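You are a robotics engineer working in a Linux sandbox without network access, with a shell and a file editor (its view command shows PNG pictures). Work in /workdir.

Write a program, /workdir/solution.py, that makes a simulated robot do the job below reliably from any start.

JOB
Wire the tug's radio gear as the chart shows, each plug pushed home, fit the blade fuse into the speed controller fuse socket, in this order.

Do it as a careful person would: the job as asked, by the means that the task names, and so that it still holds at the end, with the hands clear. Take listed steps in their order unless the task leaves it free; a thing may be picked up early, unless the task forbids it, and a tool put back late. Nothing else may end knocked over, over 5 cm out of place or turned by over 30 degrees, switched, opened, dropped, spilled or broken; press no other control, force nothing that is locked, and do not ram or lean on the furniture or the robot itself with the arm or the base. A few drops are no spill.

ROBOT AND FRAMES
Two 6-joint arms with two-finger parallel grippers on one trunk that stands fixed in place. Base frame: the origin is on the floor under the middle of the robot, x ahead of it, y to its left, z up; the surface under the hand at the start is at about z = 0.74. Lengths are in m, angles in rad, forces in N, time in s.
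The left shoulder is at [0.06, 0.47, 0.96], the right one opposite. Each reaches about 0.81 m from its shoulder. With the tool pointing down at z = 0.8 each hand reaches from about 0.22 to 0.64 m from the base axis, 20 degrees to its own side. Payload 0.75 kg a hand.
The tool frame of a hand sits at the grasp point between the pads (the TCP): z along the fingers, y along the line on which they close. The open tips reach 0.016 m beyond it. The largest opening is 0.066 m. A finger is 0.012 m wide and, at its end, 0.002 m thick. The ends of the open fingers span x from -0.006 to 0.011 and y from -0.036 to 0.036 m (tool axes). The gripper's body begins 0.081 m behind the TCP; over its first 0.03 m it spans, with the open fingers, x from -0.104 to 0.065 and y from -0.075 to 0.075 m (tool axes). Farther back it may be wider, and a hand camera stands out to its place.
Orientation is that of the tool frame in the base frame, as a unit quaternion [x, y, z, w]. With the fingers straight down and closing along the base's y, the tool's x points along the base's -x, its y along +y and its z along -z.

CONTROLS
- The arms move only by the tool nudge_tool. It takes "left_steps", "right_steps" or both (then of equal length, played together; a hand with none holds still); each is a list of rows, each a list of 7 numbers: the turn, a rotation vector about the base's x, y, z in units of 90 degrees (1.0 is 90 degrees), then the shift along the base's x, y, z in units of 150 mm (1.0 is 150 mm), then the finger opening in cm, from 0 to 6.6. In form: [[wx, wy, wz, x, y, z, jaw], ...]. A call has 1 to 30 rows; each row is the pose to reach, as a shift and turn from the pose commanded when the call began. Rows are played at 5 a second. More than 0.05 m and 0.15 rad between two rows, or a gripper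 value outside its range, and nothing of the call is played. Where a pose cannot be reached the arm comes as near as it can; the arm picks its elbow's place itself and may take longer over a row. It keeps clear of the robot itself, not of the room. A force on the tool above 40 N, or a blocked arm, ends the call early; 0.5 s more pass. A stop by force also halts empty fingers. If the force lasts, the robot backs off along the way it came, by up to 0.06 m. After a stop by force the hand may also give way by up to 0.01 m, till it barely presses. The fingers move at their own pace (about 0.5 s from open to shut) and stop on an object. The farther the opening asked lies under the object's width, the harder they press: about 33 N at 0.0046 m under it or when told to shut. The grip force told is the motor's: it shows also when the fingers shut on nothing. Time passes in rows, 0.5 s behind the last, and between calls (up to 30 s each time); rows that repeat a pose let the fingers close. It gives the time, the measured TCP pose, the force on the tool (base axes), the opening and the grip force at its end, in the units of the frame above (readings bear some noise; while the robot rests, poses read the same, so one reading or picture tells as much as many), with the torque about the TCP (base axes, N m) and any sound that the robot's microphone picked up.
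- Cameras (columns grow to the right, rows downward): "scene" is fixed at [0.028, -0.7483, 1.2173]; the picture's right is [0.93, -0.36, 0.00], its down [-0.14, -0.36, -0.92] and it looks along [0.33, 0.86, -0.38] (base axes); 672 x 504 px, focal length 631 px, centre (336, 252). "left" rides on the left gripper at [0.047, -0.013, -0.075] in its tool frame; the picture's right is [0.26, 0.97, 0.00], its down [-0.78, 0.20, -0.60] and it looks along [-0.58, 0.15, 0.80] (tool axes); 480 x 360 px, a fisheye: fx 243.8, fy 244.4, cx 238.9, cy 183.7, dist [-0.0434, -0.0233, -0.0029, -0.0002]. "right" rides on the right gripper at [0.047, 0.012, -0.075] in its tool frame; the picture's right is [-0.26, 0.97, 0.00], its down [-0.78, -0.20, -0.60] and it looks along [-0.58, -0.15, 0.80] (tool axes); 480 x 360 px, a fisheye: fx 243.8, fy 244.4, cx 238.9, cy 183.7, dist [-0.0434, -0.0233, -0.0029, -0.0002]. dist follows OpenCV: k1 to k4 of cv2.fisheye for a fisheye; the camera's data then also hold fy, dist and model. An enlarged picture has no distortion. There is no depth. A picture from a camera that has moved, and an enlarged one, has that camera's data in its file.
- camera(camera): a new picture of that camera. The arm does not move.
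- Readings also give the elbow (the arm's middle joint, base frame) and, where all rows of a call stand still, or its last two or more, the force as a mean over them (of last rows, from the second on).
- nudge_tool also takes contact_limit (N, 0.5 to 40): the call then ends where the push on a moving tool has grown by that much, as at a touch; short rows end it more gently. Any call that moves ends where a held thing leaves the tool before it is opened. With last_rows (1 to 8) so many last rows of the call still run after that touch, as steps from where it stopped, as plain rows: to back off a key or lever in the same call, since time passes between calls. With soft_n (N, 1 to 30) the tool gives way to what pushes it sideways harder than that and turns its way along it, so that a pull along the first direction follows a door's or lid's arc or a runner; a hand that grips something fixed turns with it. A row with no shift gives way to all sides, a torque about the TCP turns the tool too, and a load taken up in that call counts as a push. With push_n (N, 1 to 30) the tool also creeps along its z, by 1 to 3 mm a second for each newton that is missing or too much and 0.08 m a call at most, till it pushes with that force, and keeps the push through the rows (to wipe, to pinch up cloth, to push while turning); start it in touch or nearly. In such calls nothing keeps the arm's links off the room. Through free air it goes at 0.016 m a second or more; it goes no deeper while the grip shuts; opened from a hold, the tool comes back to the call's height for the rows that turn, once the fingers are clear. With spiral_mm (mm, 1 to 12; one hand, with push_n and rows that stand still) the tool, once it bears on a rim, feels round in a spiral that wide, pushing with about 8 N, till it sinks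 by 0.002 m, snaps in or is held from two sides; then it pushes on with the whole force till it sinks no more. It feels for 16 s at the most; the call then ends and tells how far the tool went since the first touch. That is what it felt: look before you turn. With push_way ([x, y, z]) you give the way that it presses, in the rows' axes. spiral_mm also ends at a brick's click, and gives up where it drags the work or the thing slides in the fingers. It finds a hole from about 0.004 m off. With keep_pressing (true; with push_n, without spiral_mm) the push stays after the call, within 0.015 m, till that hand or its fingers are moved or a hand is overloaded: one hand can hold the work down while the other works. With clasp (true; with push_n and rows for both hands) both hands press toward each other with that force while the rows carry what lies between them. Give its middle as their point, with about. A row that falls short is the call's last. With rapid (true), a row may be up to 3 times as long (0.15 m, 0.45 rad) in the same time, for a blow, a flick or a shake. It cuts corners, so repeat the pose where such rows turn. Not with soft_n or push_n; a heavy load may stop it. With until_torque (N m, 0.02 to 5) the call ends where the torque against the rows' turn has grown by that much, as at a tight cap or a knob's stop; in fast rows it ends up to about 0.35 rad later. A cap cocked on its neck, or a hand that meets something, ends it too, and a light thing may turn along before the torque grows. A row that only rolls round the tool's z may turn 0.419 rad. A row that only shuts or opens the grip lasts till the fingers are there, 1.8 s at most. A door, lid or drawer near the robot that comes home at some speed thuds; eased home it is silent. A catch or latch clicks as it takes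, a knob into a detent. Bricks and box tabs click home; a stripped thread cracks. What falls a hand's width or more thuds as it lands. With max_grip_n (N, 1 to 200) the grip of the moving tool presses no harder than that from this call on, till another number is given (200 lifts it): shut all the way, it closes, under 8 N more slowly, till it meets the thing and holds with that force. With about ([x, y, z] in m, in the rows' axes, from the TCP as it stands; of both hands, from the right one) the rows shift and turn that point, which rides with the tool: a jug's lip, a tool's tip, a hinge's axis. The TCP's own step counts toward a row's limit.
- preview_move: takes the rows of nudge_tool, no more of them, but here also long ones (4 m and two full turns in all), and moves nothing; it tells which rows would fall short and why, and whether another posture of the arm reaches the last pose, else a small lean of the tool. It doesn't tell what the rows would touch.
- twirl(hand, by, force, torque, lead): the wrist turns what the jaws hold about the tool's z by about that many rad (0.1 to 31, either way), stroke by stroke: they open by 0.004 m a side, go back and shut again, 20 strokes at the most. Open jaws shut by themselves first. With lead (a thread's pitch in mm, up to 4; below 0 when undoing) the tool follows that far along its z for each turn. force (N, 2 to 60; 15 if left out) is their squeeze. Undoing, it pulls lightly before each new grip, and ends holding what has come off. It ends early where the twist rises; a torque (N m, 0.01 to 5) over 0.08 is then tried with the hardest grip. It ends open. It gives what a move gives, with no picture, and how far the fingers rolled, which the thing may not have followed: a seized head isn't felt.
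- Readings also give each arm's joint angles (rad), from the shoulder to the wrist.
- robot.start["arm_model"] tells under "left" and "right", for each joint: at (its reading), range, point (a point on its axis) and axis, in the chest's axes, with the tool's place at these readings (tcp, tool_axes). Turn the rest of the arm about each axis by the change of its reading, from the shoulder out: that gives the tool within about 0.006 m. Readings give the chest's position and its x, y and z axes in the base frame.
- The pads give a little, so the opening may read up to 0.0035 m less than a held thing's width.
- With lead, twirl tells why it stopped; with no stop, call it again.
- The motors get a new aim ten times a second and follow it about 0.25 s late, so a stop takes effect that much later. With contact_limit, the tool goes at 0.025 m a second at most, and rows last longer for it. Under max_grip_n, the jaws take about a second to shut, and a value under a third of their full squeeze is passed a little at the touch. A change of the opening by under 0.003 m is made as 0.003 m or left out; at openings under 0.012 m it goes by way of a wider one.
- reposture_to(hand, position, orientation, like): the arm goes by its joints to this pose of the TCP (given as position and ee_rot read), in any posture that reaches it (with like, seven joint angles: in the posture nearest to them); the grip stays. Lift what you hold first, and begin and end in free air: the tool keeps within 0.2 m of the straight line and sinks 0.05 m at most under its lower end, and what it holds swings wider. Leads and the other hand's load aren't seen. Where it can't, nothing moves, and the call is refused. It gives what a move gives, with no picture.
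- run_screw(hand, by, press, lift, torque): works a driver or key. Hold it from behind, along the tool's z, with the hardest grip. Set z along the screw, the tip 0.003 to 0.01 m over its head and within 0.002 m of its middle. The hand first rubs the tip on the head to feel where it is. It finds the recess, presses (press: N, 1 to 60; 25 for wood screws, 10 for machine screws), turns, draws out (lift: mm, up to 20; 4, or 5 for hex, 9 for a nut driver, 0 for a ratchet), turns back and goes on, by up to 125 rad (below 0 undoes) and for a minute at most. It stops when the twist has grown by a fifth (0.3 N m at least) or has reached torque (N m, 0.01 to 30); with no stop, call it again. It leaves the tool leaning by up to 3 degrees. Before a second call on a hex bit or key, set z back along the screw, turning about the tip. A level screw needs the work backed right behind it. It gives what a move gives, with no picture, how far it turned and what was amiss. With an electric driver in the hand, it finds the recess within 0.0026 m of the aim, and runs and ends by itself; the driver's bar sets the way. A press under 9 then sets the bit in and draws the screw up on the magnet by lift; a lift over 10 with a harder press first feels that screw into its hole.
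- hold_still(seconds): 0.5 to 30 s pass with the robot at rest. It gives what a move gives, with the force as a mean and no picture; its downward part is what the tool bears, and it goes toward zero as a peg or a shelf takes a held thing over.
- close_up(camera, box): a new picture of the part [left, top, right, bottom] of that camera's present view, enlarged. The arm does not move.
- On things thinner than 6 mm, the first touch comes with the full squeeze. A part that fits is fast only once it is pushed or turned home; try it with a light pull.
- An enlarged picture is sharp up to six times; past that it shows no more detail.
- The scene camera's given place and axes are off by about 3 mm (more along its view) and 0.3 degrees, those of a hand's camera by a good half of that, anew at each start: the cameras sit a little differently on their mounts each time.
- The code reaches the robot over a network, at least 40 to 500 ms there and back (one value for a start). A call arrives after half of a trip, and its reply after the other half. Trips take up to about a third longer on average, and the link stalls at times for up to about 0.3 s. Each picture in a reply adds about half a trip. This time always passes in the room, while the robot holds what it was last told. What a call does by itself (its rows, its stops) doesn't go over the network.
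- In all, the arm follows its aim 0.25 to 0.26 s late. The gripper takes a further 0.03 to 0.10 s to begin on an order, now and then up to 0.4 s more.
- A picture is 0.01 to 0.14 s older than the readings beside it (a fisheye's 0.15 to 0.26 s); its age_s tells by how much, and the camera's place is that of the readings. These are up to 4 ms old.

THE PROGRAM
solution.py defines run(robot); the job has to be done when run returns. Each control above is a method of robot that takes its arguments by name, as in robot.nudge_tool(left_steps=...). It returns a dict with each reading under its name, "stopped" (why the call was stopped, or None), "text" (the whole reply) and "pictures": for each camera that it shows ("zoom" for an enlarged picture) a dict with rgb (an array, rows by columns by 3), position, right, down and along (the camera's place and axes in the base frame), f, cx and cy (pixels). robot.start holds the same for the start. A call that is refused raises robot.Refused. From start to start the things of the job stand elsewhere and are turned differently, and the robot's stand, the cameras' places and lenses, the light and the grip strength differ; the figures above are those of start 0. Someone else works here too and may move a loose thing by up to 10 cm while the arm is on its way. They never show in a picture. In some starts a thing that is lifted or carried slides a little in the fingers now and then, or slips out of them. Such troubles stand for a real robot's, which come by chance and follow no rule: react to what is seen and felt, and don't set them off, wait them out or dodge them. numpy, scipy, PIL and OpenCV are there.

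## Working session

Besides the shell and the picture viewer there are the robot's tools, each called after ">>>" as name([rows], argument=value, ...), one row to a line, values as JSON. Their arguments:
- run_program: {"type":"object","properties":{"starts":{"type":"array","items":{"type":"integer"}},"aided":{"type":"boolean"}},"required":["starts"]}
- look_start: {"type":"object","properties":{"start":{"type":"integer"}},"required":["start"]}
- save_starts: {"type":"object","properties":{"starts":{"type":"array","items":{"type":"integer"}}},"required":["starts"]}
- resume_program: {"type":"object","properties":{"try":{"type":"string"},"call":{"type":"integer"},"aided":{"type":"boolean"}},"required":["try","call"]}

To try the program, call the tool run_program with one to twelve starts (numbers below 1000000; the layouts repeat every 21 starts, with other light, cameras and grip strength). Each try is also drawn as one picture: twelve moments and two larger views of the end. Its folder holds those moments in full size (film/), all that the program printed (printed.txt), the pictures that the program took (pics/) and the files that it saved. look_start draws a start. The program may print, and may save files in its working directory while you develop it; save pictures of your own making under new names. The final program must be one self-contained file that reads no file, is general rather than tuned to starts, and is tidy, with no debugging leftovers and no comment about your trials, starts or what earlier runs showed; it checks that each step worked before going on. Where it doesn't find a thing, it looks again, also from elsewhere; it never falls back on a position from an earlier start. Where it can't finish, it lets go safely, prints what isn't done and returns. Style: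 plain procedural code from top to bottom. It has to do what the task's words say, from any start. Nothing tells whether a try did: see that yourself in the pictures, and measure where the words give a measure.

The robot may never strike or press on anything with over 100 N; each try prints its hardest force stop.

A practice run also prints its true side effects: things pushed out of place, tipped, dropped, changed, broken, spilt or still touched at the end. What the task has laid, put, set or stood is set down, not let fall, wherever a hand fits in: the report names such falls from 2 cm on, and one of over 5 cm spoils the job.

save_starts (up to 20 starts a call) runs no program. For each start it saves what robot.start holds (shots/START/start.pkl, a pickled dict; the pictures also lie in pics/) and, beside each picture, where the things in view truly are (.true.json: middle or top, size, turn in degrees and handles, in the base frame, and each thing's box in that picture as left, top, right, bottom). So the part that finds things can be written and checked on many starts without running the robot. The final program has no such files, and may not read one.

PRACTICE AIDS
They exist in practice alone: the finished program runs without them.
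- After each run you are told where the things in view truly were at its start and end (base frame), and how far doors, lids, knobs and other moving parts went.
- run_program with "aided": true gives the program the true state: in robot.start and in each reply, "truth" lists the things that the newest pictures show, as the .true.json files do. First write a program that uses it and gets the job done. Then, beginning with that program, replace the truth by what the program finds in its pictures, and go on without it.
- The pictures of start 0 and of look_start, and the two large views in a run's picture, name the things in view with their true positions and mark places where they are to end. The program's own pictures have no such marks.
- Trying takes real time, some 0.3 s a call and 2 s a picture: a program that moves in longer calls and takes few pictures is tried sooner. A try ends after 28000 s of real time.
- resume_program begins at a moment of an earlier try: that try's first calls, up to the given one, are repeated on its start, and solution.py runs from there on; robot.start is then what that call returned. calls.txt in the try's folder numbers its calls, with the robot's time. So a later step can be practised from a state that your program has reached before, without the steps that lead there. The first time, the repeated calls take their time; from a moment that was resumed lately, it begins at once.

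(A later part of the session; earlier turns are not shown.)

```bash
cd /workdir && cat src/a_base.py src/b_board.py src/b_outline.py
```

```text
import itertools

import cv2
import numpy as np
from PIL import Image, ImageDraw, ImageFont
from scipy.optimize import least_squares
from scipy.spatial.transform import Rotation

MM = 0.001
DEG = np.pi / 180
HANDS = ("left", "right")
X, Y, Z = np.eye(3)
CHANCE = np.random.default_rng(0)


# ---------------------------------------------------------------- geometry

def unit(v):
    v = np.asarray(v, float)
    return v / np.linalg.norm(v, axis=-1, keepdims=True)


def turn(vector):
    return Rotation.from_rotvec(np.array(vector, float)).as_matrix()


def turn_vector(matrix):
    return Rotation.from_matrix(matrix[:3, :3]).as_rotvec()


def pose(rotation=np.eye(3), position=(0, 0, 0)):
    result = np.eye(4)
    result[:3, :3], result[:3, 3] = rotation, position
    return result


def inverse(frame):
    return pose(frame[:3, :3].T, -frame[:3, :3].T @ frame[:3, 3])


def place(frame, points):
    return np.asarray(points, float) @ frame[:3, :3].T + frame[:3, 3]


def shifted(frame, shift):
    return pose(frame[:3, :3], frame[:3, 3] + shift)


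def raised(frame, height):
    return shifted(frame, max(height - frame[2, 3], 0) * Z)


def varied(frame, change):
    """The frame turned about its own origin by change[:3] and shifted by change[3:]."""
    return pose(turn(change[:3]) @ frame[:3, :3], frame[:3, 3] + change[3:6])


def wrap(angle):
    return (angle + np.pi) % (2 * np.pi) - np.pi


# ---------------------------------------------------------------- cameras

def camera_pose(view):
    axes = np.array([view["right"], view["down"], view["along"]], float).T
    return pose(Rotation.from_matrix(axes).as_matrix(), view["position"])


def fisheye_radius(view, angle):
    return angle * np.polyval(list(view["dist"])[::-1] + [1], angle ** 2)


def pixels(view, points):
    """Where points given in the camera's frame show in the picture."""
    x, y, z = np.moveaxis(np.asarray(points, float), -1, 0)
    if view.get("model") == "fisheye":
        radius = np.hypot(x, y) + 1e-12
        scale = fisheye_radius(view, np.minimum(np.arctan2(radius, z), 1.35)) / radius
    else:
        scale = 1 / np.maximum(z, 1e-4)
    return np.stack([view["f"] * scale * x + view["cx"],
                     view.get("fy", view["f"]) * scale * y + view["cy"]], -1)


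def rays(view, spots):
    """Unit sight lines, in the camera's frame, through pixels."""
    spots = np.asarray(spots, float)
    x = (spots[..., 0] - view["cx"]) / view["f"]
    y = (spots[..., 1] - view["cy"]) / view.get("fy", view["f"])
    if view.get("model") != "fisheye":
        return unit(np.stack([x, y, np.ones_like(x)], -1))
    radius = np.hypot(x, y) + 1e-12
    angles = np.linspace(0, 1.35, 400)
    angle = np.interp(radius, fisheye_radius(view, angles), angles)
    return np.stack([np.sin(angle) * x / radius, np.sin(angle) * y / radius, np.cos(angle)], -1)


def in_picture(view, spots, margin=2):
    height, width = view["rgb"].shape[:2]
    inside = ((spots[..., 0] >= margin) & (spots[..., 0] < width - margin)
              & (spots[..., 1] >= margin) & (spots[..., 1] < height - margin))
    if view.get("model") == "fisheye":
        inside &= np.hypot(spots[..., 0] - view["cx"], spots[..., 1] - view["cy"]) < 0.95 * view["f"]
    return inside


def sample(image, spots):
    spots = np.asarray(spots, np.float32)
    return cv2.remap(image, spots[..., 0], spots[..., 1], cv2.INTER_LINEAR, borderMode=cv2.BORDER_REPLICATE)


def meet_plane(origin, directions, point, normal):
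    return origin + directions * (np.dot(point - origin, normal) / (directions @ normal))[..., None]


def peak_offset(before, top, after):
    bend = before - 2 * top + after
    return np.where(bend < -1e-9, np.clip(0.5 * (before - after) / np.minimum(bend, -1e-9), -0.5, 0.5), 0)


# ---------------------------------------------------------------- the gear
# Board frame: the origin is on the table under the middle of the units' front
# faces, x points into the faces, y to the left, z up.

SOCKET_Z, TOP_Z = 0.042, 0.070
SOCKETS = {"motor IN": 0.245, "battery OUT": 0.180, "BATT": 0.113, "MOTOR": 0.068, "SIGNAL": 0.023,
           "CH1": -0.058, "CH2": -0.103, "CH3": -0.148, "servo IN": -0.235}
CHART = {"red": ("battery OUT", "BATT"), "yellow": ("motor IN", "MOTOR"),
         "blue": ("SIGNAL", "CH2"), "green": ("CH1", "servo IN"), "orange": ("fuse",)}
FUSE_SOCKET = np.array([0.040, 0.035, TOP_Z])
# The board, the five units, the heat sink and the aerial, each as two opposite corners.
BLOCKS = np.array([[[-5, -270, 0], [85, 270, 14]], [[0, 220, 0], [50, 270, 70]], [[0, 152, 0], [75, 208, 70]],
                   [[0, 0, 0], [60, 135, 70]], [[0, -170, 0], [50, -35, 70]], [[0, -260, 0], [45, -210, 70]],
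                   [[22, 75, 0], [60, 125, 79]], [[34, -161, 0], [42, -153, 121]]]) * MM

# Lettering in mm: text, y of its middle, width, height.
FRONT_WORDS = [("IN", 245, 13.6, 10.9), ("OUT", 179.7, 32, 10.8), ("BATT", 111.9, 38.3, 10.7),
               ("MOTOR", 68.4, 37.6, 7.6), ("SIGNAL", 23, 38.2, 7.5), ("CH1", -57, 27, 11),
               ("CH2", -103, 29.1, 10.9), ("CH3", -147.9, 29.2, 10.9), ("IN", -235, 13.6, 10.9)]
TOP_WORDS = [("MOTOR", 245.5, 38.1, 7.6), ("7.2 V", 180.1, 32.9, 10), ("SPEED", 106.8, 36.4, 7.7),
             ("CONTROLLER", 49, 73.9, 7.7), ("RECEIVER", -103.2, 69.1, 10), ("SERVO", -234.9, 39.4, 8.3)]
FINE = 0.125


def canvas(width, height):
    """Coordinates in mm, to the right and downward, of a finely drawn patch."""
    axes = [(np.arange(n) - (n - 1) / 2) * FINE for n in (8 * int(round(s / FINE / 8)) for s in (width, height))]
    return np.meshgrid(*axes)


def lettering(text, u, v, width, height):
    sheet = Image.new("L", (1000, 200))
    ImageDraw.Draw(sheet).text((20, 20), text, fill=255, font=ImageFont.load_default(size=100), stroke_width=3)
    ink = np.pad(np.asarray(sheet.crop(sheet.getbbox()), np.float32) / 255, 1)
    rows, columns = ink.shape
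    return sample(ink, np.stack([u / width * (columns - 2) + (columns - 1) / 2,
                                 v / height * (rows - 2) + (rows - 1) / 2], -1))


def board_marks():
    """The white marks on the gear: name, middle, the way down in the patch, the patch."""
    marks = []
    for name, y in SOCKETS.items():
        radius = np.hypot(*canvas(19, 19))
        marks.append((name, (0, y, SOCKET_Z), -Z, (radius < 7.2) & (radius > (3.5 if y > 0.05 else 2.5))))
    for words, x, z, down in ((FRONT_WORDS, 0, 0.060, -Z), (TOP_WORDS, 0.009, TOP_Z, -X)):
        for text, y, width, height in words:
            patch = lettering(text, *canvas(width + 2, height + 4), width, height)
            marks.append(("word " + text, (x, y * MM, z), down, patch))
    u, v = canvas(45, 27)
    v = v - 1
    label = (abs(u) < 20.1) & (v < 9.4) & ~((abs(abs(u) - 8) < 4.7) & (abs(v) < 1.25))
    marks.append(("fuse label", FUSE_SOCKET + MM * X, -X, label * (1 - lettering("FUSE", u, v + 11.5, 23, 6))))
    return [(name, np.array(middle), down, patch.astype(np.float32)) for name, middle, down, patch in marks]


MARKS = board_marks()


def match_mark(view, white, camera, mark, reach, step):
    """The best matches of a mark within reach of its expected place: (score, sight line)."""
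    _, middle, down, patch = mark
    to_camera = inverse(camera)
    sight = middle - camera[:3, 3]
    facing = np.dot(unit(sight), np.cross(-Y, down))
    if facing < 0.2 or not in_picture(view, pixels(view, place(to_camera, middle)), 0):
        return []
    pixel = np.linalg.norm(sight) / view["f"] / step
    patch = cv2.resize(patch, None, fx=FINE * MM / step, fy=FINE * MM / step, interpolation=cv2.INTER_AREA)
    patch = cv2.GaussianBlur(patch, (0, 0), sigmaX=max(0.5, 0.6 * pixel), sigmaY=max(0.5, 0.6 * pixel / facing))
    extra = np.ceil(np.array([reach / max(facing, 0.5), reach]) / step).astype(int) + 1
    v, u = [(np.arange(n) - (n - 1) / 2) * step for n in patch.shape + 2 * extra]
    grid = middle + u[None, :, None] * -Y + v[:, None, None] * down
    seen = sample(white, pixels(view, place(to_camera, grid)))
    scores = cv2.matchTemplate(seen, patch, cv2.TM_CCOEFF_NORMED)
    tops = (scores == cv2.dilate(scores, np.ones((5, 5)))) & (scores > 0.62)
    found = []
    for row, column in np.argwhere(tops[1:-1, 1:-1]) + 1:
        dv = row - extra[0] + peak_offset(*scores[row - 1:row + 2, column])
        du = column - extra[1] + peak_offset(*scores[row, column - 1:column + 2])
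        found.append((scores[row, column], unit(place(to_camera, middle + step * (du * -Y + dv * down)))))
    return sorted(found, key=lambda match: -match[0])[:3]


def whiteness(view, camera, step):
    blur = 0.4 * step * view["f"] / max(np.hypot(camera[0, 3], camera[2, 3] - SOCKET_Z), 0.05)
    return cv2.GaussianBlur(view["rgb"].min(2).astype(np.float32), (0, 0), max(blur, 0.3))


def fit_camera(prior, doubt, points, sights, errors, start=None):
    """The camera pose that sees the points along the sight lines, held near a prior pose."""
    def misfit(change):
        seen = unit(place(inverse(varied(prior, change)), points))
        return np.r_[((seen - sights) / errors[:, None]).ravel(), 0.5 * change / np.repeat(doubt, 3)]

    first = np.zeros(6) if start is None else np.r_[turn_vector(start @ inverse(prior)), start[:3, 3] - prior[:3, 3]]
    fit = least_squares(misfit, first, loss="soft_l1", x_scale=np.repeat([0.01, 0.002], 3))
    return varied(prior, fit.x), np.linalg.norm(fit.fun[:-6].reshape(-1, 3), axis=1)


def search_board(view, prior, doubt):
    """A rough camera pose in the board frame, from the marks that agree with each other."""
    white = whiteness(view, prior, MM)
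    index, scores, sights = [], [], []
    for i, mark in enumerate(MARKS):
        reach = min(0.06, 2 * (doubt[0] * np.linalg.norm(mark[1] - prior[:3, 3]) + doubt[1]))
        for score, sight in match_mark(view, white, prior, mark, reach, MM):
            index.append(i), scores.append(score), sights.append(sight)
    if len(set(index)) < 3:
        return None
    index, scores, sights = np.array(index), np.array(scores), np.array(sights)
    points = np.array([MARKS[i][1] for i in index])
    ranges = np.linalg.norm(points - prior[:3, 3], axis=1)
    expected = unit(place(inverse(prior), points))
    best, chosen = 0, []
    for a, b in itertools.combinations(np.argsort(-scores)[:25], 2):
        if index[a] == index[b]:
            continue
        swing = Rotation.align_vectors(sights[[a, b]], expected[[a, b]])[0]
        misses = np.linalg.norm(swing.apply(expected) - sights, axis=1) * ranges
        votes = (scores - 0.5) * np.exp(-(misses / 0.005) ** 2)
        agreeing = [max(np.flatnonzero(index == i), key=votes.__getitem__) for i in set(index[misses < 0.007])]
        if votes[agreeing].sum() > best:
            best, chosen = votes[agreeing].sum(), agreeing
    if len(chosen) < 3:
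        return None
    return fit_camera(prior, doubt, points[chosen], sights[chosen], MM / ranges[chosen])[0]


def refine_board(view, prior, doubt, start, reach=0.005):
    """The camera pose in the board frame, and the number of marks that fit it."""
    camera = start
    white = whiteness(view, start, 0.5 * MM)
    for radius in (reach, 0.002):
        found = [(mark, match) for mark in MARKS for match in match_mark(view, white, camera, mark, radius, 0.5 * MM)[:1]
                 if match[0] > 0.72]
        if not found:
            return start, 0
        points = np.array([mark[1] for mark, _ in found])
        sights = np.array([match[1] for _, match in found])
        errors = np.array([(0.15 / view["f"] + 0.1 * MM / np.linalg.norm(mark[1] - camera[:3, 3]))
                           * (1 + 12 * max(0, 0.9 - match[0])) for mark, match in found])
        camera, misses = fit_camera(prior, doubt, points, sights, errors, camera)
    return camera, np.count_nonzero(misses < 4)


# ---------------------------------------------------------------- colours and outlines

# Hue and its spread in degrees, and the least saturation.
HUES = {"red": (1, 9, 0.25), "orange": (29, 7, 0.48), "yellow": (51, 6, 0.3), "green": (127, 8, 0.2),
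        "blue": (221, 10, 0.22)}


def ramp(value, low, high):
    return np.clip((value - low) / (high - low), 0, 1)


def feature(view, kind):
    """An image that is about 1 higher inside a part of this kind than around it."""
    if kind not in view:
        image = view["image"]
        top, bottom = image.max(2), image.min(2)
        if kind == "dark":
            view[kind] = -2 * np.log(top + 10)
        elif kind == "white":
            view[kind] = 2 * np.log(bottom + 10)
        else:
            hue, spread, pale = HUES[kind]
            if kind == "orange":  # Overexposed, it turns paler and toward yellow.
                burnt = ramp(view["rgb"][..., 0].astype(np.float32), 240, 252)
                hue, pale = hue + 5 * burnt, pale - 0.12 * burnt
            off = abs((cv2.cvtColor(image, cv2.COLOR_RGB2HSV)[..., 0] - hue + 180) % 360 - 180)
            view[kind] = ramp((top - bottom) / (top + 8), pale, pale + 0.18) * ramp(off, 1.7 * spread, spread)
    return view[kind]


def line_marks(kind, first, last, outward, count):
    """Outline marks of a straight edge: kind, point, direction along it, a direction out of the part."""
    first, last = np.array(first, float), np.array(last, float)
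    return [(kind, first + share * (last - first), unit(last - first), outward)
            for share in (np.arange(count) + 0.5) / count]


def stack_marks(marks):
    return [np.array(column) for column in zip(*marks)]


def project_marks(view, frames, marks):
    """Pixels of outline marks, and their outward normals, for one pose in the camera's frame or many."""
    _, points, along, outward = marks
    spots, ahead, out = [pixels(view, p @ np.swapaxes(frames[..., :3, :3], -1, -2) + frames[..., None, :3, 3])
                         for p in (points, points + 1e-4 * along, points + 1e-4 * outward)]
    normals = unit((ahead - spots)[..., ::-1] * [1, -1] + 1e-12)
    return spots, normals * np.sign(((out - spots) * normals).sum(-1, keepdims=True))


def shown(view, spots):
    """1 for the pixels that are in the picture and not masked, else 0."""
    return sample(view["open"], spots.reshape(-1, spots.shape[-2], 2)).reshape(spots.shape[:-1]) * in_picture(view, spots)


def contrast(view, kinds, spots, normals, width):
    """How much the picture looks like the part just inside each spot, and unlike it just outside."""
    result = np.zeros(spots.shape[:-1])
    for kind in set(kinds):
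        mine, image = kinds == kind, feature(view, kind)
        step = width * normals[:, mine]
        result[:, mine] = sample(image, spots[:, mine] - step) - sample(image, spots[:, mine] + step)
    return np.clip(result, -0.3, 1) * shown(view, spots)


def edges_near(view, kinds, spots, normals, reach):
    """The offset of the best edge along each normal, in pixels, and a weight for it."""
    steps = np.arange(-reach - 2, reach + 3.0)
    strip = spots + steps[:, None, None] * normals
    colours = sample(view["image"], strip)
    slope = np.linalg.norm(colours[2:] - colours[:-2], axis=2) / np.sqrt(20 + colours[1:-1].max(2))
    fits = contrast(view, kinds, strip[2:-2], np.broadcast_to(normals, strip[2:-2].shape), 3.5)
    tops = (slope[1:-1] >= slope[:-2]) & (slope[1:-1] >= slope[2:])
    strength = tops * np.minimum(slope[1:-1], 2.5) / 2.5 * np.maximum(fits, 0)
    best = np.argmax((strength + 0.01 * slope[1:-1] * (strength > 0)) * np.exp(-(steps[2:-2, None] / reach) ** 2), 0)
    each = np.arange(len(spots))
    offsets = steps[best + 2] + peak_offset(slope[best, each], slope[best + 1, each], slope[best + 2, each])
    return offsets, strength[best, each]


def changed(frame, changes):
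    """The frame turned by changes[:3] and shifted by changes[3:], both in its own axes."""
    changes = np.asarray(changes, float)
    steps = np.zeros(changes.shape[:-1] + (4, 4))
    steps[..., :3, :3], steps[..., :3, 3], steps[..., 3, 3] = turn(changes[..., :3]), changes[..., 3:], 1
    return frame @ steps


def fit_outline(view, outline, prior, doubt, search=None):
    """The pose of a part whose outline best fits the picture, and the share of the outline that was seen.

    The doubt of the prior pose and the search, a (span, count) for some of the six freedoms, are in the part's axes.
    """
    prior, doubt = inverse(view["pose"]) @ prior, np.array(doubt, float)
    scale = view["f"] / np.linalg.norm(prior[:3, 3])
    change = np.zeros(6)
    if search:
        spans = [np.linspace(-search[k][0], search[k][0], search[k][1]) if k in search else [0] for k in range(6)]
        tried = np.array(list(itertools.product(*spans)))
        marks = [column[::2] for column in stack_marks(outline(inverse(prior)[:3, 3]))]
        spots, normals = project_marks(view, changed(prior, tried), marks)
        scores = sum(contrast(view, marks[0], spots, normals, width * scale).mean(1) for width in (0.8 * MM, 1.8 * MM))
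        change = tried[np.argmax(scores)]
    for reach in (2.0, 1.5, 1.0, 0.7, 0.5, 0.5):
        reach = int(max(3, reach * MM * scale))
        marks = stack_marks(outline(inverse(changed(prior, change))[:3, 3]))
        spots, normals = project_marks(view, changed(prior, change + 1e-5 * np.eye(7, 6, -1)), marks)
        slopes = ((spots[1:] - spots[0]) * normals[0]).sum(2).T / 1e-5
        offsets, strength = edges_near(view, marks[0], spots[0], normals[0], reach)
        step, noise = np.zeros(6), 0.5 + 0.35 * MM * scale
        for softness in (3, 2, 1, 1):
            weights = strength / (1 + ((offsets - slopes @ step) / (softness * 0.2 * reach)) ** 2) / noise ** 2
            step = np.linalg.solve(slopes.T @ (weights[:, None] * slopes) + np.diag(doubt ** -2),
                                   slopes.T @ (weights * offsets) - change / doubt ** 2)
        change = change + step
    seen = (strength > 0.15) & (abs(offsets - slopes @ step) < 1 + 0.2 * MM * scale)
    return view["pose"] @ changed(prior, change), seen.sum() / max(shown(view, spots[0]).sum(), 0.5 * len(seen))
```

```bash
cd /workdir && cat src/b_parts.py src/c_arm.py
```

```text
# ---------------------------------------------------------------- the parts
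# The frame of a plug or of the fuse is in the middle of its body, with x toward
# the pin or the blades.

LEADS = {"red": {"radius": 0.0075, "pin": 0.010, "length": 0.22},
         "yellow": {"radius": 0.0075, "pin": 0.010, "length": 0.32},
         "blue": {"radius": 0.0065, "pin": 0.014, "length": 0.25},
         "green": {"radius": 0.0065, "pin": 0.014, "length": 0.31}}
HALF_BODY, SLEEVE, CABLE = 0.014, 0.010, 0.0018
FUSE, BLADES = np.array([0.0105, 0.0145, 0.0045]), 0.012
FINGERTIP = np.array([0.0081, 0, 0.0165])


def arc_marks(kind, x, radius, angles, outward):
    """Outline marks on a circle about the x axis; outward is a share along the axis and one away from it."""
    rims = [np.array([0, np.cos(angle), np.sin(angle)]) for angle in angles]
    return [(kind, x * X + radius * rim, np.cross(X, rim), outward[0] * X + outward[1] * rim) for rim in rims]


def plug_outline(colour, eye):
    radius, off_axis, chamfer = 0.993 * LEADS[colour]["radius"], np.hypot(eye[1], eye[2]), 0.0006
    facing, side = np.arctan2(eye[2], eye[1]), np.arccos(min(radius / off_axis, 1))
    marks = []
    for angle in (facing - side, facing + side):
        rim = np.array([0, np.cos(angle), np.sin(angle)])
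        marks += line_marks(colour, radius * rim - 0.013 * X, radius * rim + 0.013 * X, rim, 14)
        marks += line_marks("dark", 0.00355 * rim - 0.017 * X, 0.00277 * rim - 0.024 * X, rim, 6)
    near = facing + side * np.linspace(-0.8, 0.8, 16)
    far = facing + np.pi + np.outer([-1, 1], np.linspace(0.75, 1.3, 5)).ravel()
    for end in (-1, 1):
        endwise = abs(eye[0] - end * HALF_BODY) > 0.7 * off_axis
        circle = end * (HALF_BODY - chamfer * endwise), radius - chamfer * (not endwise)
        if end * eye[0] < HALF_BODY:
            marks += arc_marks(colour, *circle, near, (end, 0))
        else:
            marks += arc_marks(colour, *circle, far, (0, 1))
    if eye[0] < -2 * HALF_BODY:
        marks += arc_marks(colour, -HALF_BODY, 0.00388, near[1::2], (0, -1))
        marks += arc_marks(colour, -HALF_BODY - SLEEVE, CABLE, near[3:-3:2], (1, 0))
    return marks


def fit_ring(view, socket, reach):
    """How far the printed ring of a socket shows from its place, and the share of its edges that was seen."""
    middle = np.array([0, SOCKETS[socket], SOCKET_Z])
    hole = 0.00325 if SOCKETS[socket] > 0.05 else 0.00225
    radii = np.array([hole, hole + 0.00075, 0.0069, 0.0075])
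    rims = np.array([[0, np.cos(angle), np.sin(angle)] for angle in np.linspace(0, 2 * np.pi, 36, endpoint=False)])
    white = view["image"].min(2)
    shift = np.zeros(3)
    for across, count, depth, width in ((reach, 25, 0, 0.9), (1.0, 9, 3, 0.3), (0.4, 9, 4, 0.13), (0.12, 9, 1.2, 0.12)):
        spans = [np.linspace(-across, across, count)] * 2 + [np.linspace(-depth, depth, 9 if depth else 1)]
        tried = shift + MM * np.array(list(itertools.product(*spans))) @ [Y, Z, unit(middle - view["pose"][:3, 3])]
        circles = (radii + np.outer([1, -1], [1, 1, -1, -1]) * width * MM)[..., None, None] * rims
        spots = pixels(view, place(inverse(view["pose"]), middle + tried[:, None] + circles.reshape(-1, 3)))
        light, dark = np.moveaxis(sample(white, spots).reshape(len(tried), 2, -1), 1, 0)
        steps = (light - dark) / (light + dark + 20)
        best = np.argmax((np.sign(steps) * np.sqrt(np.minimum(abs(steps), 0.3))).mean(1))
        shift = tried[best]
    return shift, np.mean(steps[best] > 0.03)


def label_outline(eye):
    """The white label with the two slots for the fuse."""
    marks = line_marks("white", [-0.0095, -0.02, 0], [-0.0095, 0.02, 0], -X, 16)
    for side in (-1, 1):
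        marks += line_marks("white", [-0.0095, side * 0.02, 0], [0.01, side * 0.02, 0], side * Y, 6)
        for way in (-1, 1):
            middle = side * 0.008 * Y
            edge, end = middle + way * 0.00125 * X, middle + way * 0.0047 * Y
            marks += line_marks("dark", edge - 0.004 * Y, edge + 0.004 * Y, way * X, 6)
            marks += line_marks("dark", end - 0.001 * X, end + 0.001 * X, way * Y, 4)
    return marks


def fuse_outline(eye):
    """The edges between those faces of the fuse's body that show and those that do not."""
    marks = []
    for along, a, b in ((0, 1, 2), (1, 0, 2), (2, 0, 1)):
        for sign_a, sign_b in itertools.product((-1, 1), repeat=2):
            if (sign_a * eye[a] > FUSE[a]) != (sign_b * eye[b] > FUSE[b]):
                outward = sign_a * np.eye(3)[a] + sign_b * np.eye(3)[b]
                middle, half = outward * (FUSE - 0.0002), np.eye(3)[along] * (FUSE - 0.001)
                marks += line_marks("orange", middle - half, middle + half, outward, int(FUSE[along] / 0.0007))
    return marks


def outline_of(kind):
    return fuse_outline if kind == "orange" else lambda eye: plug_outline(kind, eye)


def half_sizes(kind):
    """Half the length, width and height of what the fingers take."""
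    if kind in LEADS:
        return np.array([HALF_BODY, LEADS[kind]["radius"], LEADS[kind]["radius"]])
    return {"orange": FUSE, "fuse sideways": FUSE[[1, 0, 2]] + BLADES / 2 * Y, "cable": np.array([0.006, CABLE, CABLE])}[kind]


def finger_outline(opening):
    marks = []
    for side in (-1, 1):
        rear = FINGERTIP + side * (opening / 2 - 0.0001) * Y
        outer, front = rear + side * 0.0021 * Y, rear + [-0.0096, -side * 0.0001, -0.0002]
        for corner, rise, outward in ((outer, [0.2, side * 0.442, -1], side * Y), (front, [-0.365, side * 0.103, -1], -X)):
            marks += line_marks("dark", corner + 0.001 * np.array(rise), corner + 0.016 * np.array(rise), outward, 14)
        marks += line_marks("dark", 0.9 * rear + 0.1 * front, 0.1 * rear + 0.9 * front, Z, 10)
    return marks


def finger_corners(opening, heights):
    """Corners of the two fingers' sections at heights above the tips, in the tool frame."""
    return np.array([[[x, side * y, FINGERTIP[2] - h] for h in heights
                      for x in (FINGERTIP[0] + 0.2 * h, -0.0015 - 0.365 * h)
                      for y in (opening / 2, opening / 2 + 0.0021 + 0.442 * h)] for side in (-1, 1)])


def box_corners(box):
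    return np.array(list(itertools.product(*np.transpose(box))))


def seated_block(colour, socket):
    radius = LEADS[colour]["radius"]
    return np.array([[-2 * HALF_BODY - SLEEVE, -radius, -radius], [0, radius, radius]]) + [0, SOCKETS[socket], SOCKET_Z]


# ---------------------------------------------------------------- the arms
# Each joint rests within a dead band of its aim. Rows lead the joints by half
# of that band, and a move ends with the aim back in the band's middle.

TOOL_ON_WRIST = np.array([[0, 0, 1], [0, 1, 0], [-1, 0, 0]], float)
DEAD_BAND = np.array([3.0, 19.5, 10.5, 2.5, 5.5, 3.5]) * 0.001
STIFFNESS = np.array([150, 150, 150, 200, 200, 100])
JOINTS = [0, 1, 3, 4, 5, 6]
OPEN = 0.066


def make_arm(robot, hand):
    start = robot.start
    model = start["arm_model"][hand]
    shoulder, elbow, wrist = np.array(model["point"])[[1, 3, 5]]
    arm = {"robot": robot, "hand": hand, "side": -1 if hand == "left" else 1,
           "shoulder": shoulder + start["chest position"], "limits": np.array(model["range"])[JOINTS],
           "lengths": np.linalg.norm([elbow - shoulder, wrist - elbow, model["tcp"] - wrist], axis=1),
           "bend": np.arctan2(np.hypot(*(elbow - shoulder)[:2]), (elbow - shoulder)[2]) - model["at"][1],
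           "lead": np.zeros(6), "band": DEAD_BAND, "jaw": OPEN, "width": OPEN, "frame": np.eye(4), "twist": np.eye(4),
           "lens": start["pictures"][hand], "gains": np.ones(3, np.float32), "calibrated": False}
    take_readings(arm, start)
    arm["mount"] = inverse(arm["tool"]) @ camera_pose(arm["lens"])
    return arm


def true_tool(arm):
    """The tool's pose in the board frame, for the pose that the motors read."""
    return arm["frame"] @ arm["tool"] @ arm["twist"]


def read_tool(arm, tool):
    return inverse(arm["frame"]) @ tool @ inverse(arm["twist"])


def take_readings(arm, reply):
    hand = arm["hand"]
    arm["tool"] = pose(Rotation.from_quat(reply[hand + "_ee_rot"]).as_matrix(), reply[hand + "_position"])
    arm["opening"] = reply[hand + "_opening"]
    read = np.array(reply[hand + "_joint angles"])[JOINTS]
    solved = joints_for(arm, arm["tool"], margin=-0.1)
    arm["joints"] = solved if solved is not None and abs(solved - read).max() < 0.01 else read


def tool_for(arm, joints):
    side, (upper, fore, hand) = arm["side"], arm["lengths"]
    base = turn(Z * side * joints[0])
    forearm = base @ turn(Y * (joints[1] + joints[2] - np.pi / 2))
    tool = forearm @ turn(X * side * joints[3]) @ turn(Y * joints[4]) @ turn(X * side * joints[5]) @ TOOL_ON_WRIST
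    return pose(tool, arm["shoulder"] + base @ turn(Y * (joints[1] + arm["bend"])) @ Z * upper
                + forearm[:, 0] * fore + tool[:, 2] * hand)


def joints_for(arm, tool, margin=0.06):
    """The elbow-up joint angles for a tool pose, or None if it is out of reach."""
    side, (upper, fore, hand) = arm["side"], arm["lengths"]
    wrist = tool[:3, 3] - hand * tool[:3, 2] - arm["shoulder"]
    span = np.linalg.norm(wrist)
    if not 0.1 < span < upper + fore - 1e-4:
        return None
    bearing = np.arctan2(wrist[1], wrist[0])
    slope = np.arccos(wrist[2] / span) - np.arccos((span ** 2 + upper ** 2 - fore ** 2) / (2 * span * upper))
    fold = np.arccos((span ** 2 - upper ** 2 - fore ** 2) / (2 * upper * fore))
    rest = (turn(Z * bearing) @ turn(Y * (slope + fold - np.pi / 2))).T @ tool[:3, :3] @ TOOL_ON_WRIST.T
    joints = np.array([side * bearing, slope - arm["bend"], fold + arm["bend"],
                       side * np.arctan2(rest[1, 0], -rest[2, 0]), np.arccos(np.clip(rest[0, 0], -1, 1)),
                       side * np.arctan2(rest[0, 1], rest[0, 2])])
    if (joints < arm["limits"][:, 0] + margin).any() or (joints > arm["limits"][:, 1] - margin).any():
        return None
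    return joints


def line_to(arm, goal, step, first):
    """Joint angles along a straight line of the TCP to the goal, or None if a part is out of reach."""
    last = joints_for(arm, goal, margin=0.01)
    if last is None:
        return None
    here = tool_for(arm, first)
    count = int(np.ceil(max(np.linalg.norm(goal[:3, 3] - here[:3, 3]) / step, abs(last - first).max() / (4.5 * step), 1)))
    swing = turn_vector(goal @ inverse(here))
    small = np.linalg.norm(swing) < 0.5 and abs(last - first).max() < 1.5
    path = []
    for share in np.arange(1, count + 1) / count:
        blend = first + share * (last - first)
        rotation = turn(share * swing) @ here[:3, :3] if small else tool_for(arm, blend)[:3, :3]
        joints = joints_for(arm, pose(rotation, here[:3, 3] + share * (goal[:3, 3] - here[:3, 3])), margin=0)
        path.append(joints if joints is not None and abs(joints - blend).max() < 1 else blend)
    return path


def play(arm, aims):
    """Send joint aims as rows of poses, in as many calls as they need."""
    origin = tool_for(arm, arm["joints"] + arm["lead"])
    poses, last = [], origin
    for aim in aims:
        goal = tool_for(arm, aim)
        change = np.r_[turn_vector(goal @ inverse(last)), goal[:3, 3] - last[:3, 3]]
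        count = int(max(np.linalg.norm(change[:3]) / 0.145, np.linalg.norm(change[3:]) / 0.048)) + 1
        poses += [varied(last, change * (k + 1) / count) for k in range(count)]
        last = goal
    for part in np.array_split(np.array(poses), (len(poses) + 19) // 20):
        rows = [[*(turn_vector(p @ inverse(origin)) / (np.pi / 2)), *((p[:3, 3] - origin[:3, 3]) / 0.15),
                 100 * arm["jaw"]] for p in part]
        reply = arm["robot"].nudge_tool(**{arm["hand"] + "_steps": np.array(rows).tolist()})
        origin = part[-1]
        if reply["stopped"]:
            break
    take_readings(arm, reply)
    arm["lead"] = np.zeros(6) if reply["stopped"] else aims[-1] - arm["joints"]
    return reply


def follow(arm, path, touching=False):
    """Move along a path of joint angles and come to rest at its end.

    In free air, the miss of a long move is taken for a change of the sag, that of a short one for the dead band's.
    """
    aims, way, last = [], np.zeros(6), arm["joints"]
    short = abs(path[-1] - last).max() < 0.09
    for joints in path:
        way = np.where(abs(joints - last) > 0.0006, np.sign(joints - last), way)
        aims += [step + way * arm["band"] for step in ([joints] if aims else [last, joints])]
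        last = joints
    reply = play(arm, aims + [aims[-1]] * 3 + [last])
    note("     land", short, np.round(-arm["lead"] * 1000, 1), np.round((arm["tool"] - tool_for(arm, last))[:3, 3] * 1000, 1), np.round(arm["band"] * 1000, 1), way.astype(int), arm["hand"], touching)
    if short and not touching:
        arm["band"] = np.clip(arm["band"] + 0.2 * way * arm["lead"], 0.5 * DEAD_BAND, 1.5 * DEAD_BAND)
        arm["lead"] = arm["lead"] * (1 - 0.2 * abs(way))
    elif not touching:
        arm["lead"] = np.zeros(6)
    return not reply["stopped"]


def move_through(arm, goals, step=0.03, touching=False):
    """Move the tool in straight lines through poses of the board frame, leaving out any that it cannot reach.

    False if it cannot reach the last one, or was stopped.
    """
    path = [arm["joints"]]
    for goal in goals:
        line = line_to(arm, read_tool(arm, goal), step, path[-1])
        note("UNREACHABLE" if line is None else "", goal[:3, 3])
        path += line or []
    return line is not None and follow(arm, path[1:], touching)


def settle_at(arm, goal, within=0.7 * MM, step=0.015):
    for _ in range(5):
        if np.linalg.norm(goal[:3, 3] - true_tool(arm)[:3, 3]) < within:
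            break
        if not move_through(arm, [goal], step):
            return False
    return True


def set_jaw(arm, opening):
    arm["jaw"] = opening
    play(arm, [arm["joints"] + arm["lead"]] * 3)


def hand_axes(heading, pitch=0.0, roll=0.0):
    """Tool axes with the hand camera looking along a heading, the fingers pitched toward it."""
    return turn(Z * heading) @ turn(X * roll) @ turn(-Y * pitch) @ np.diag([-1.0, 1.0, -1.0])
```

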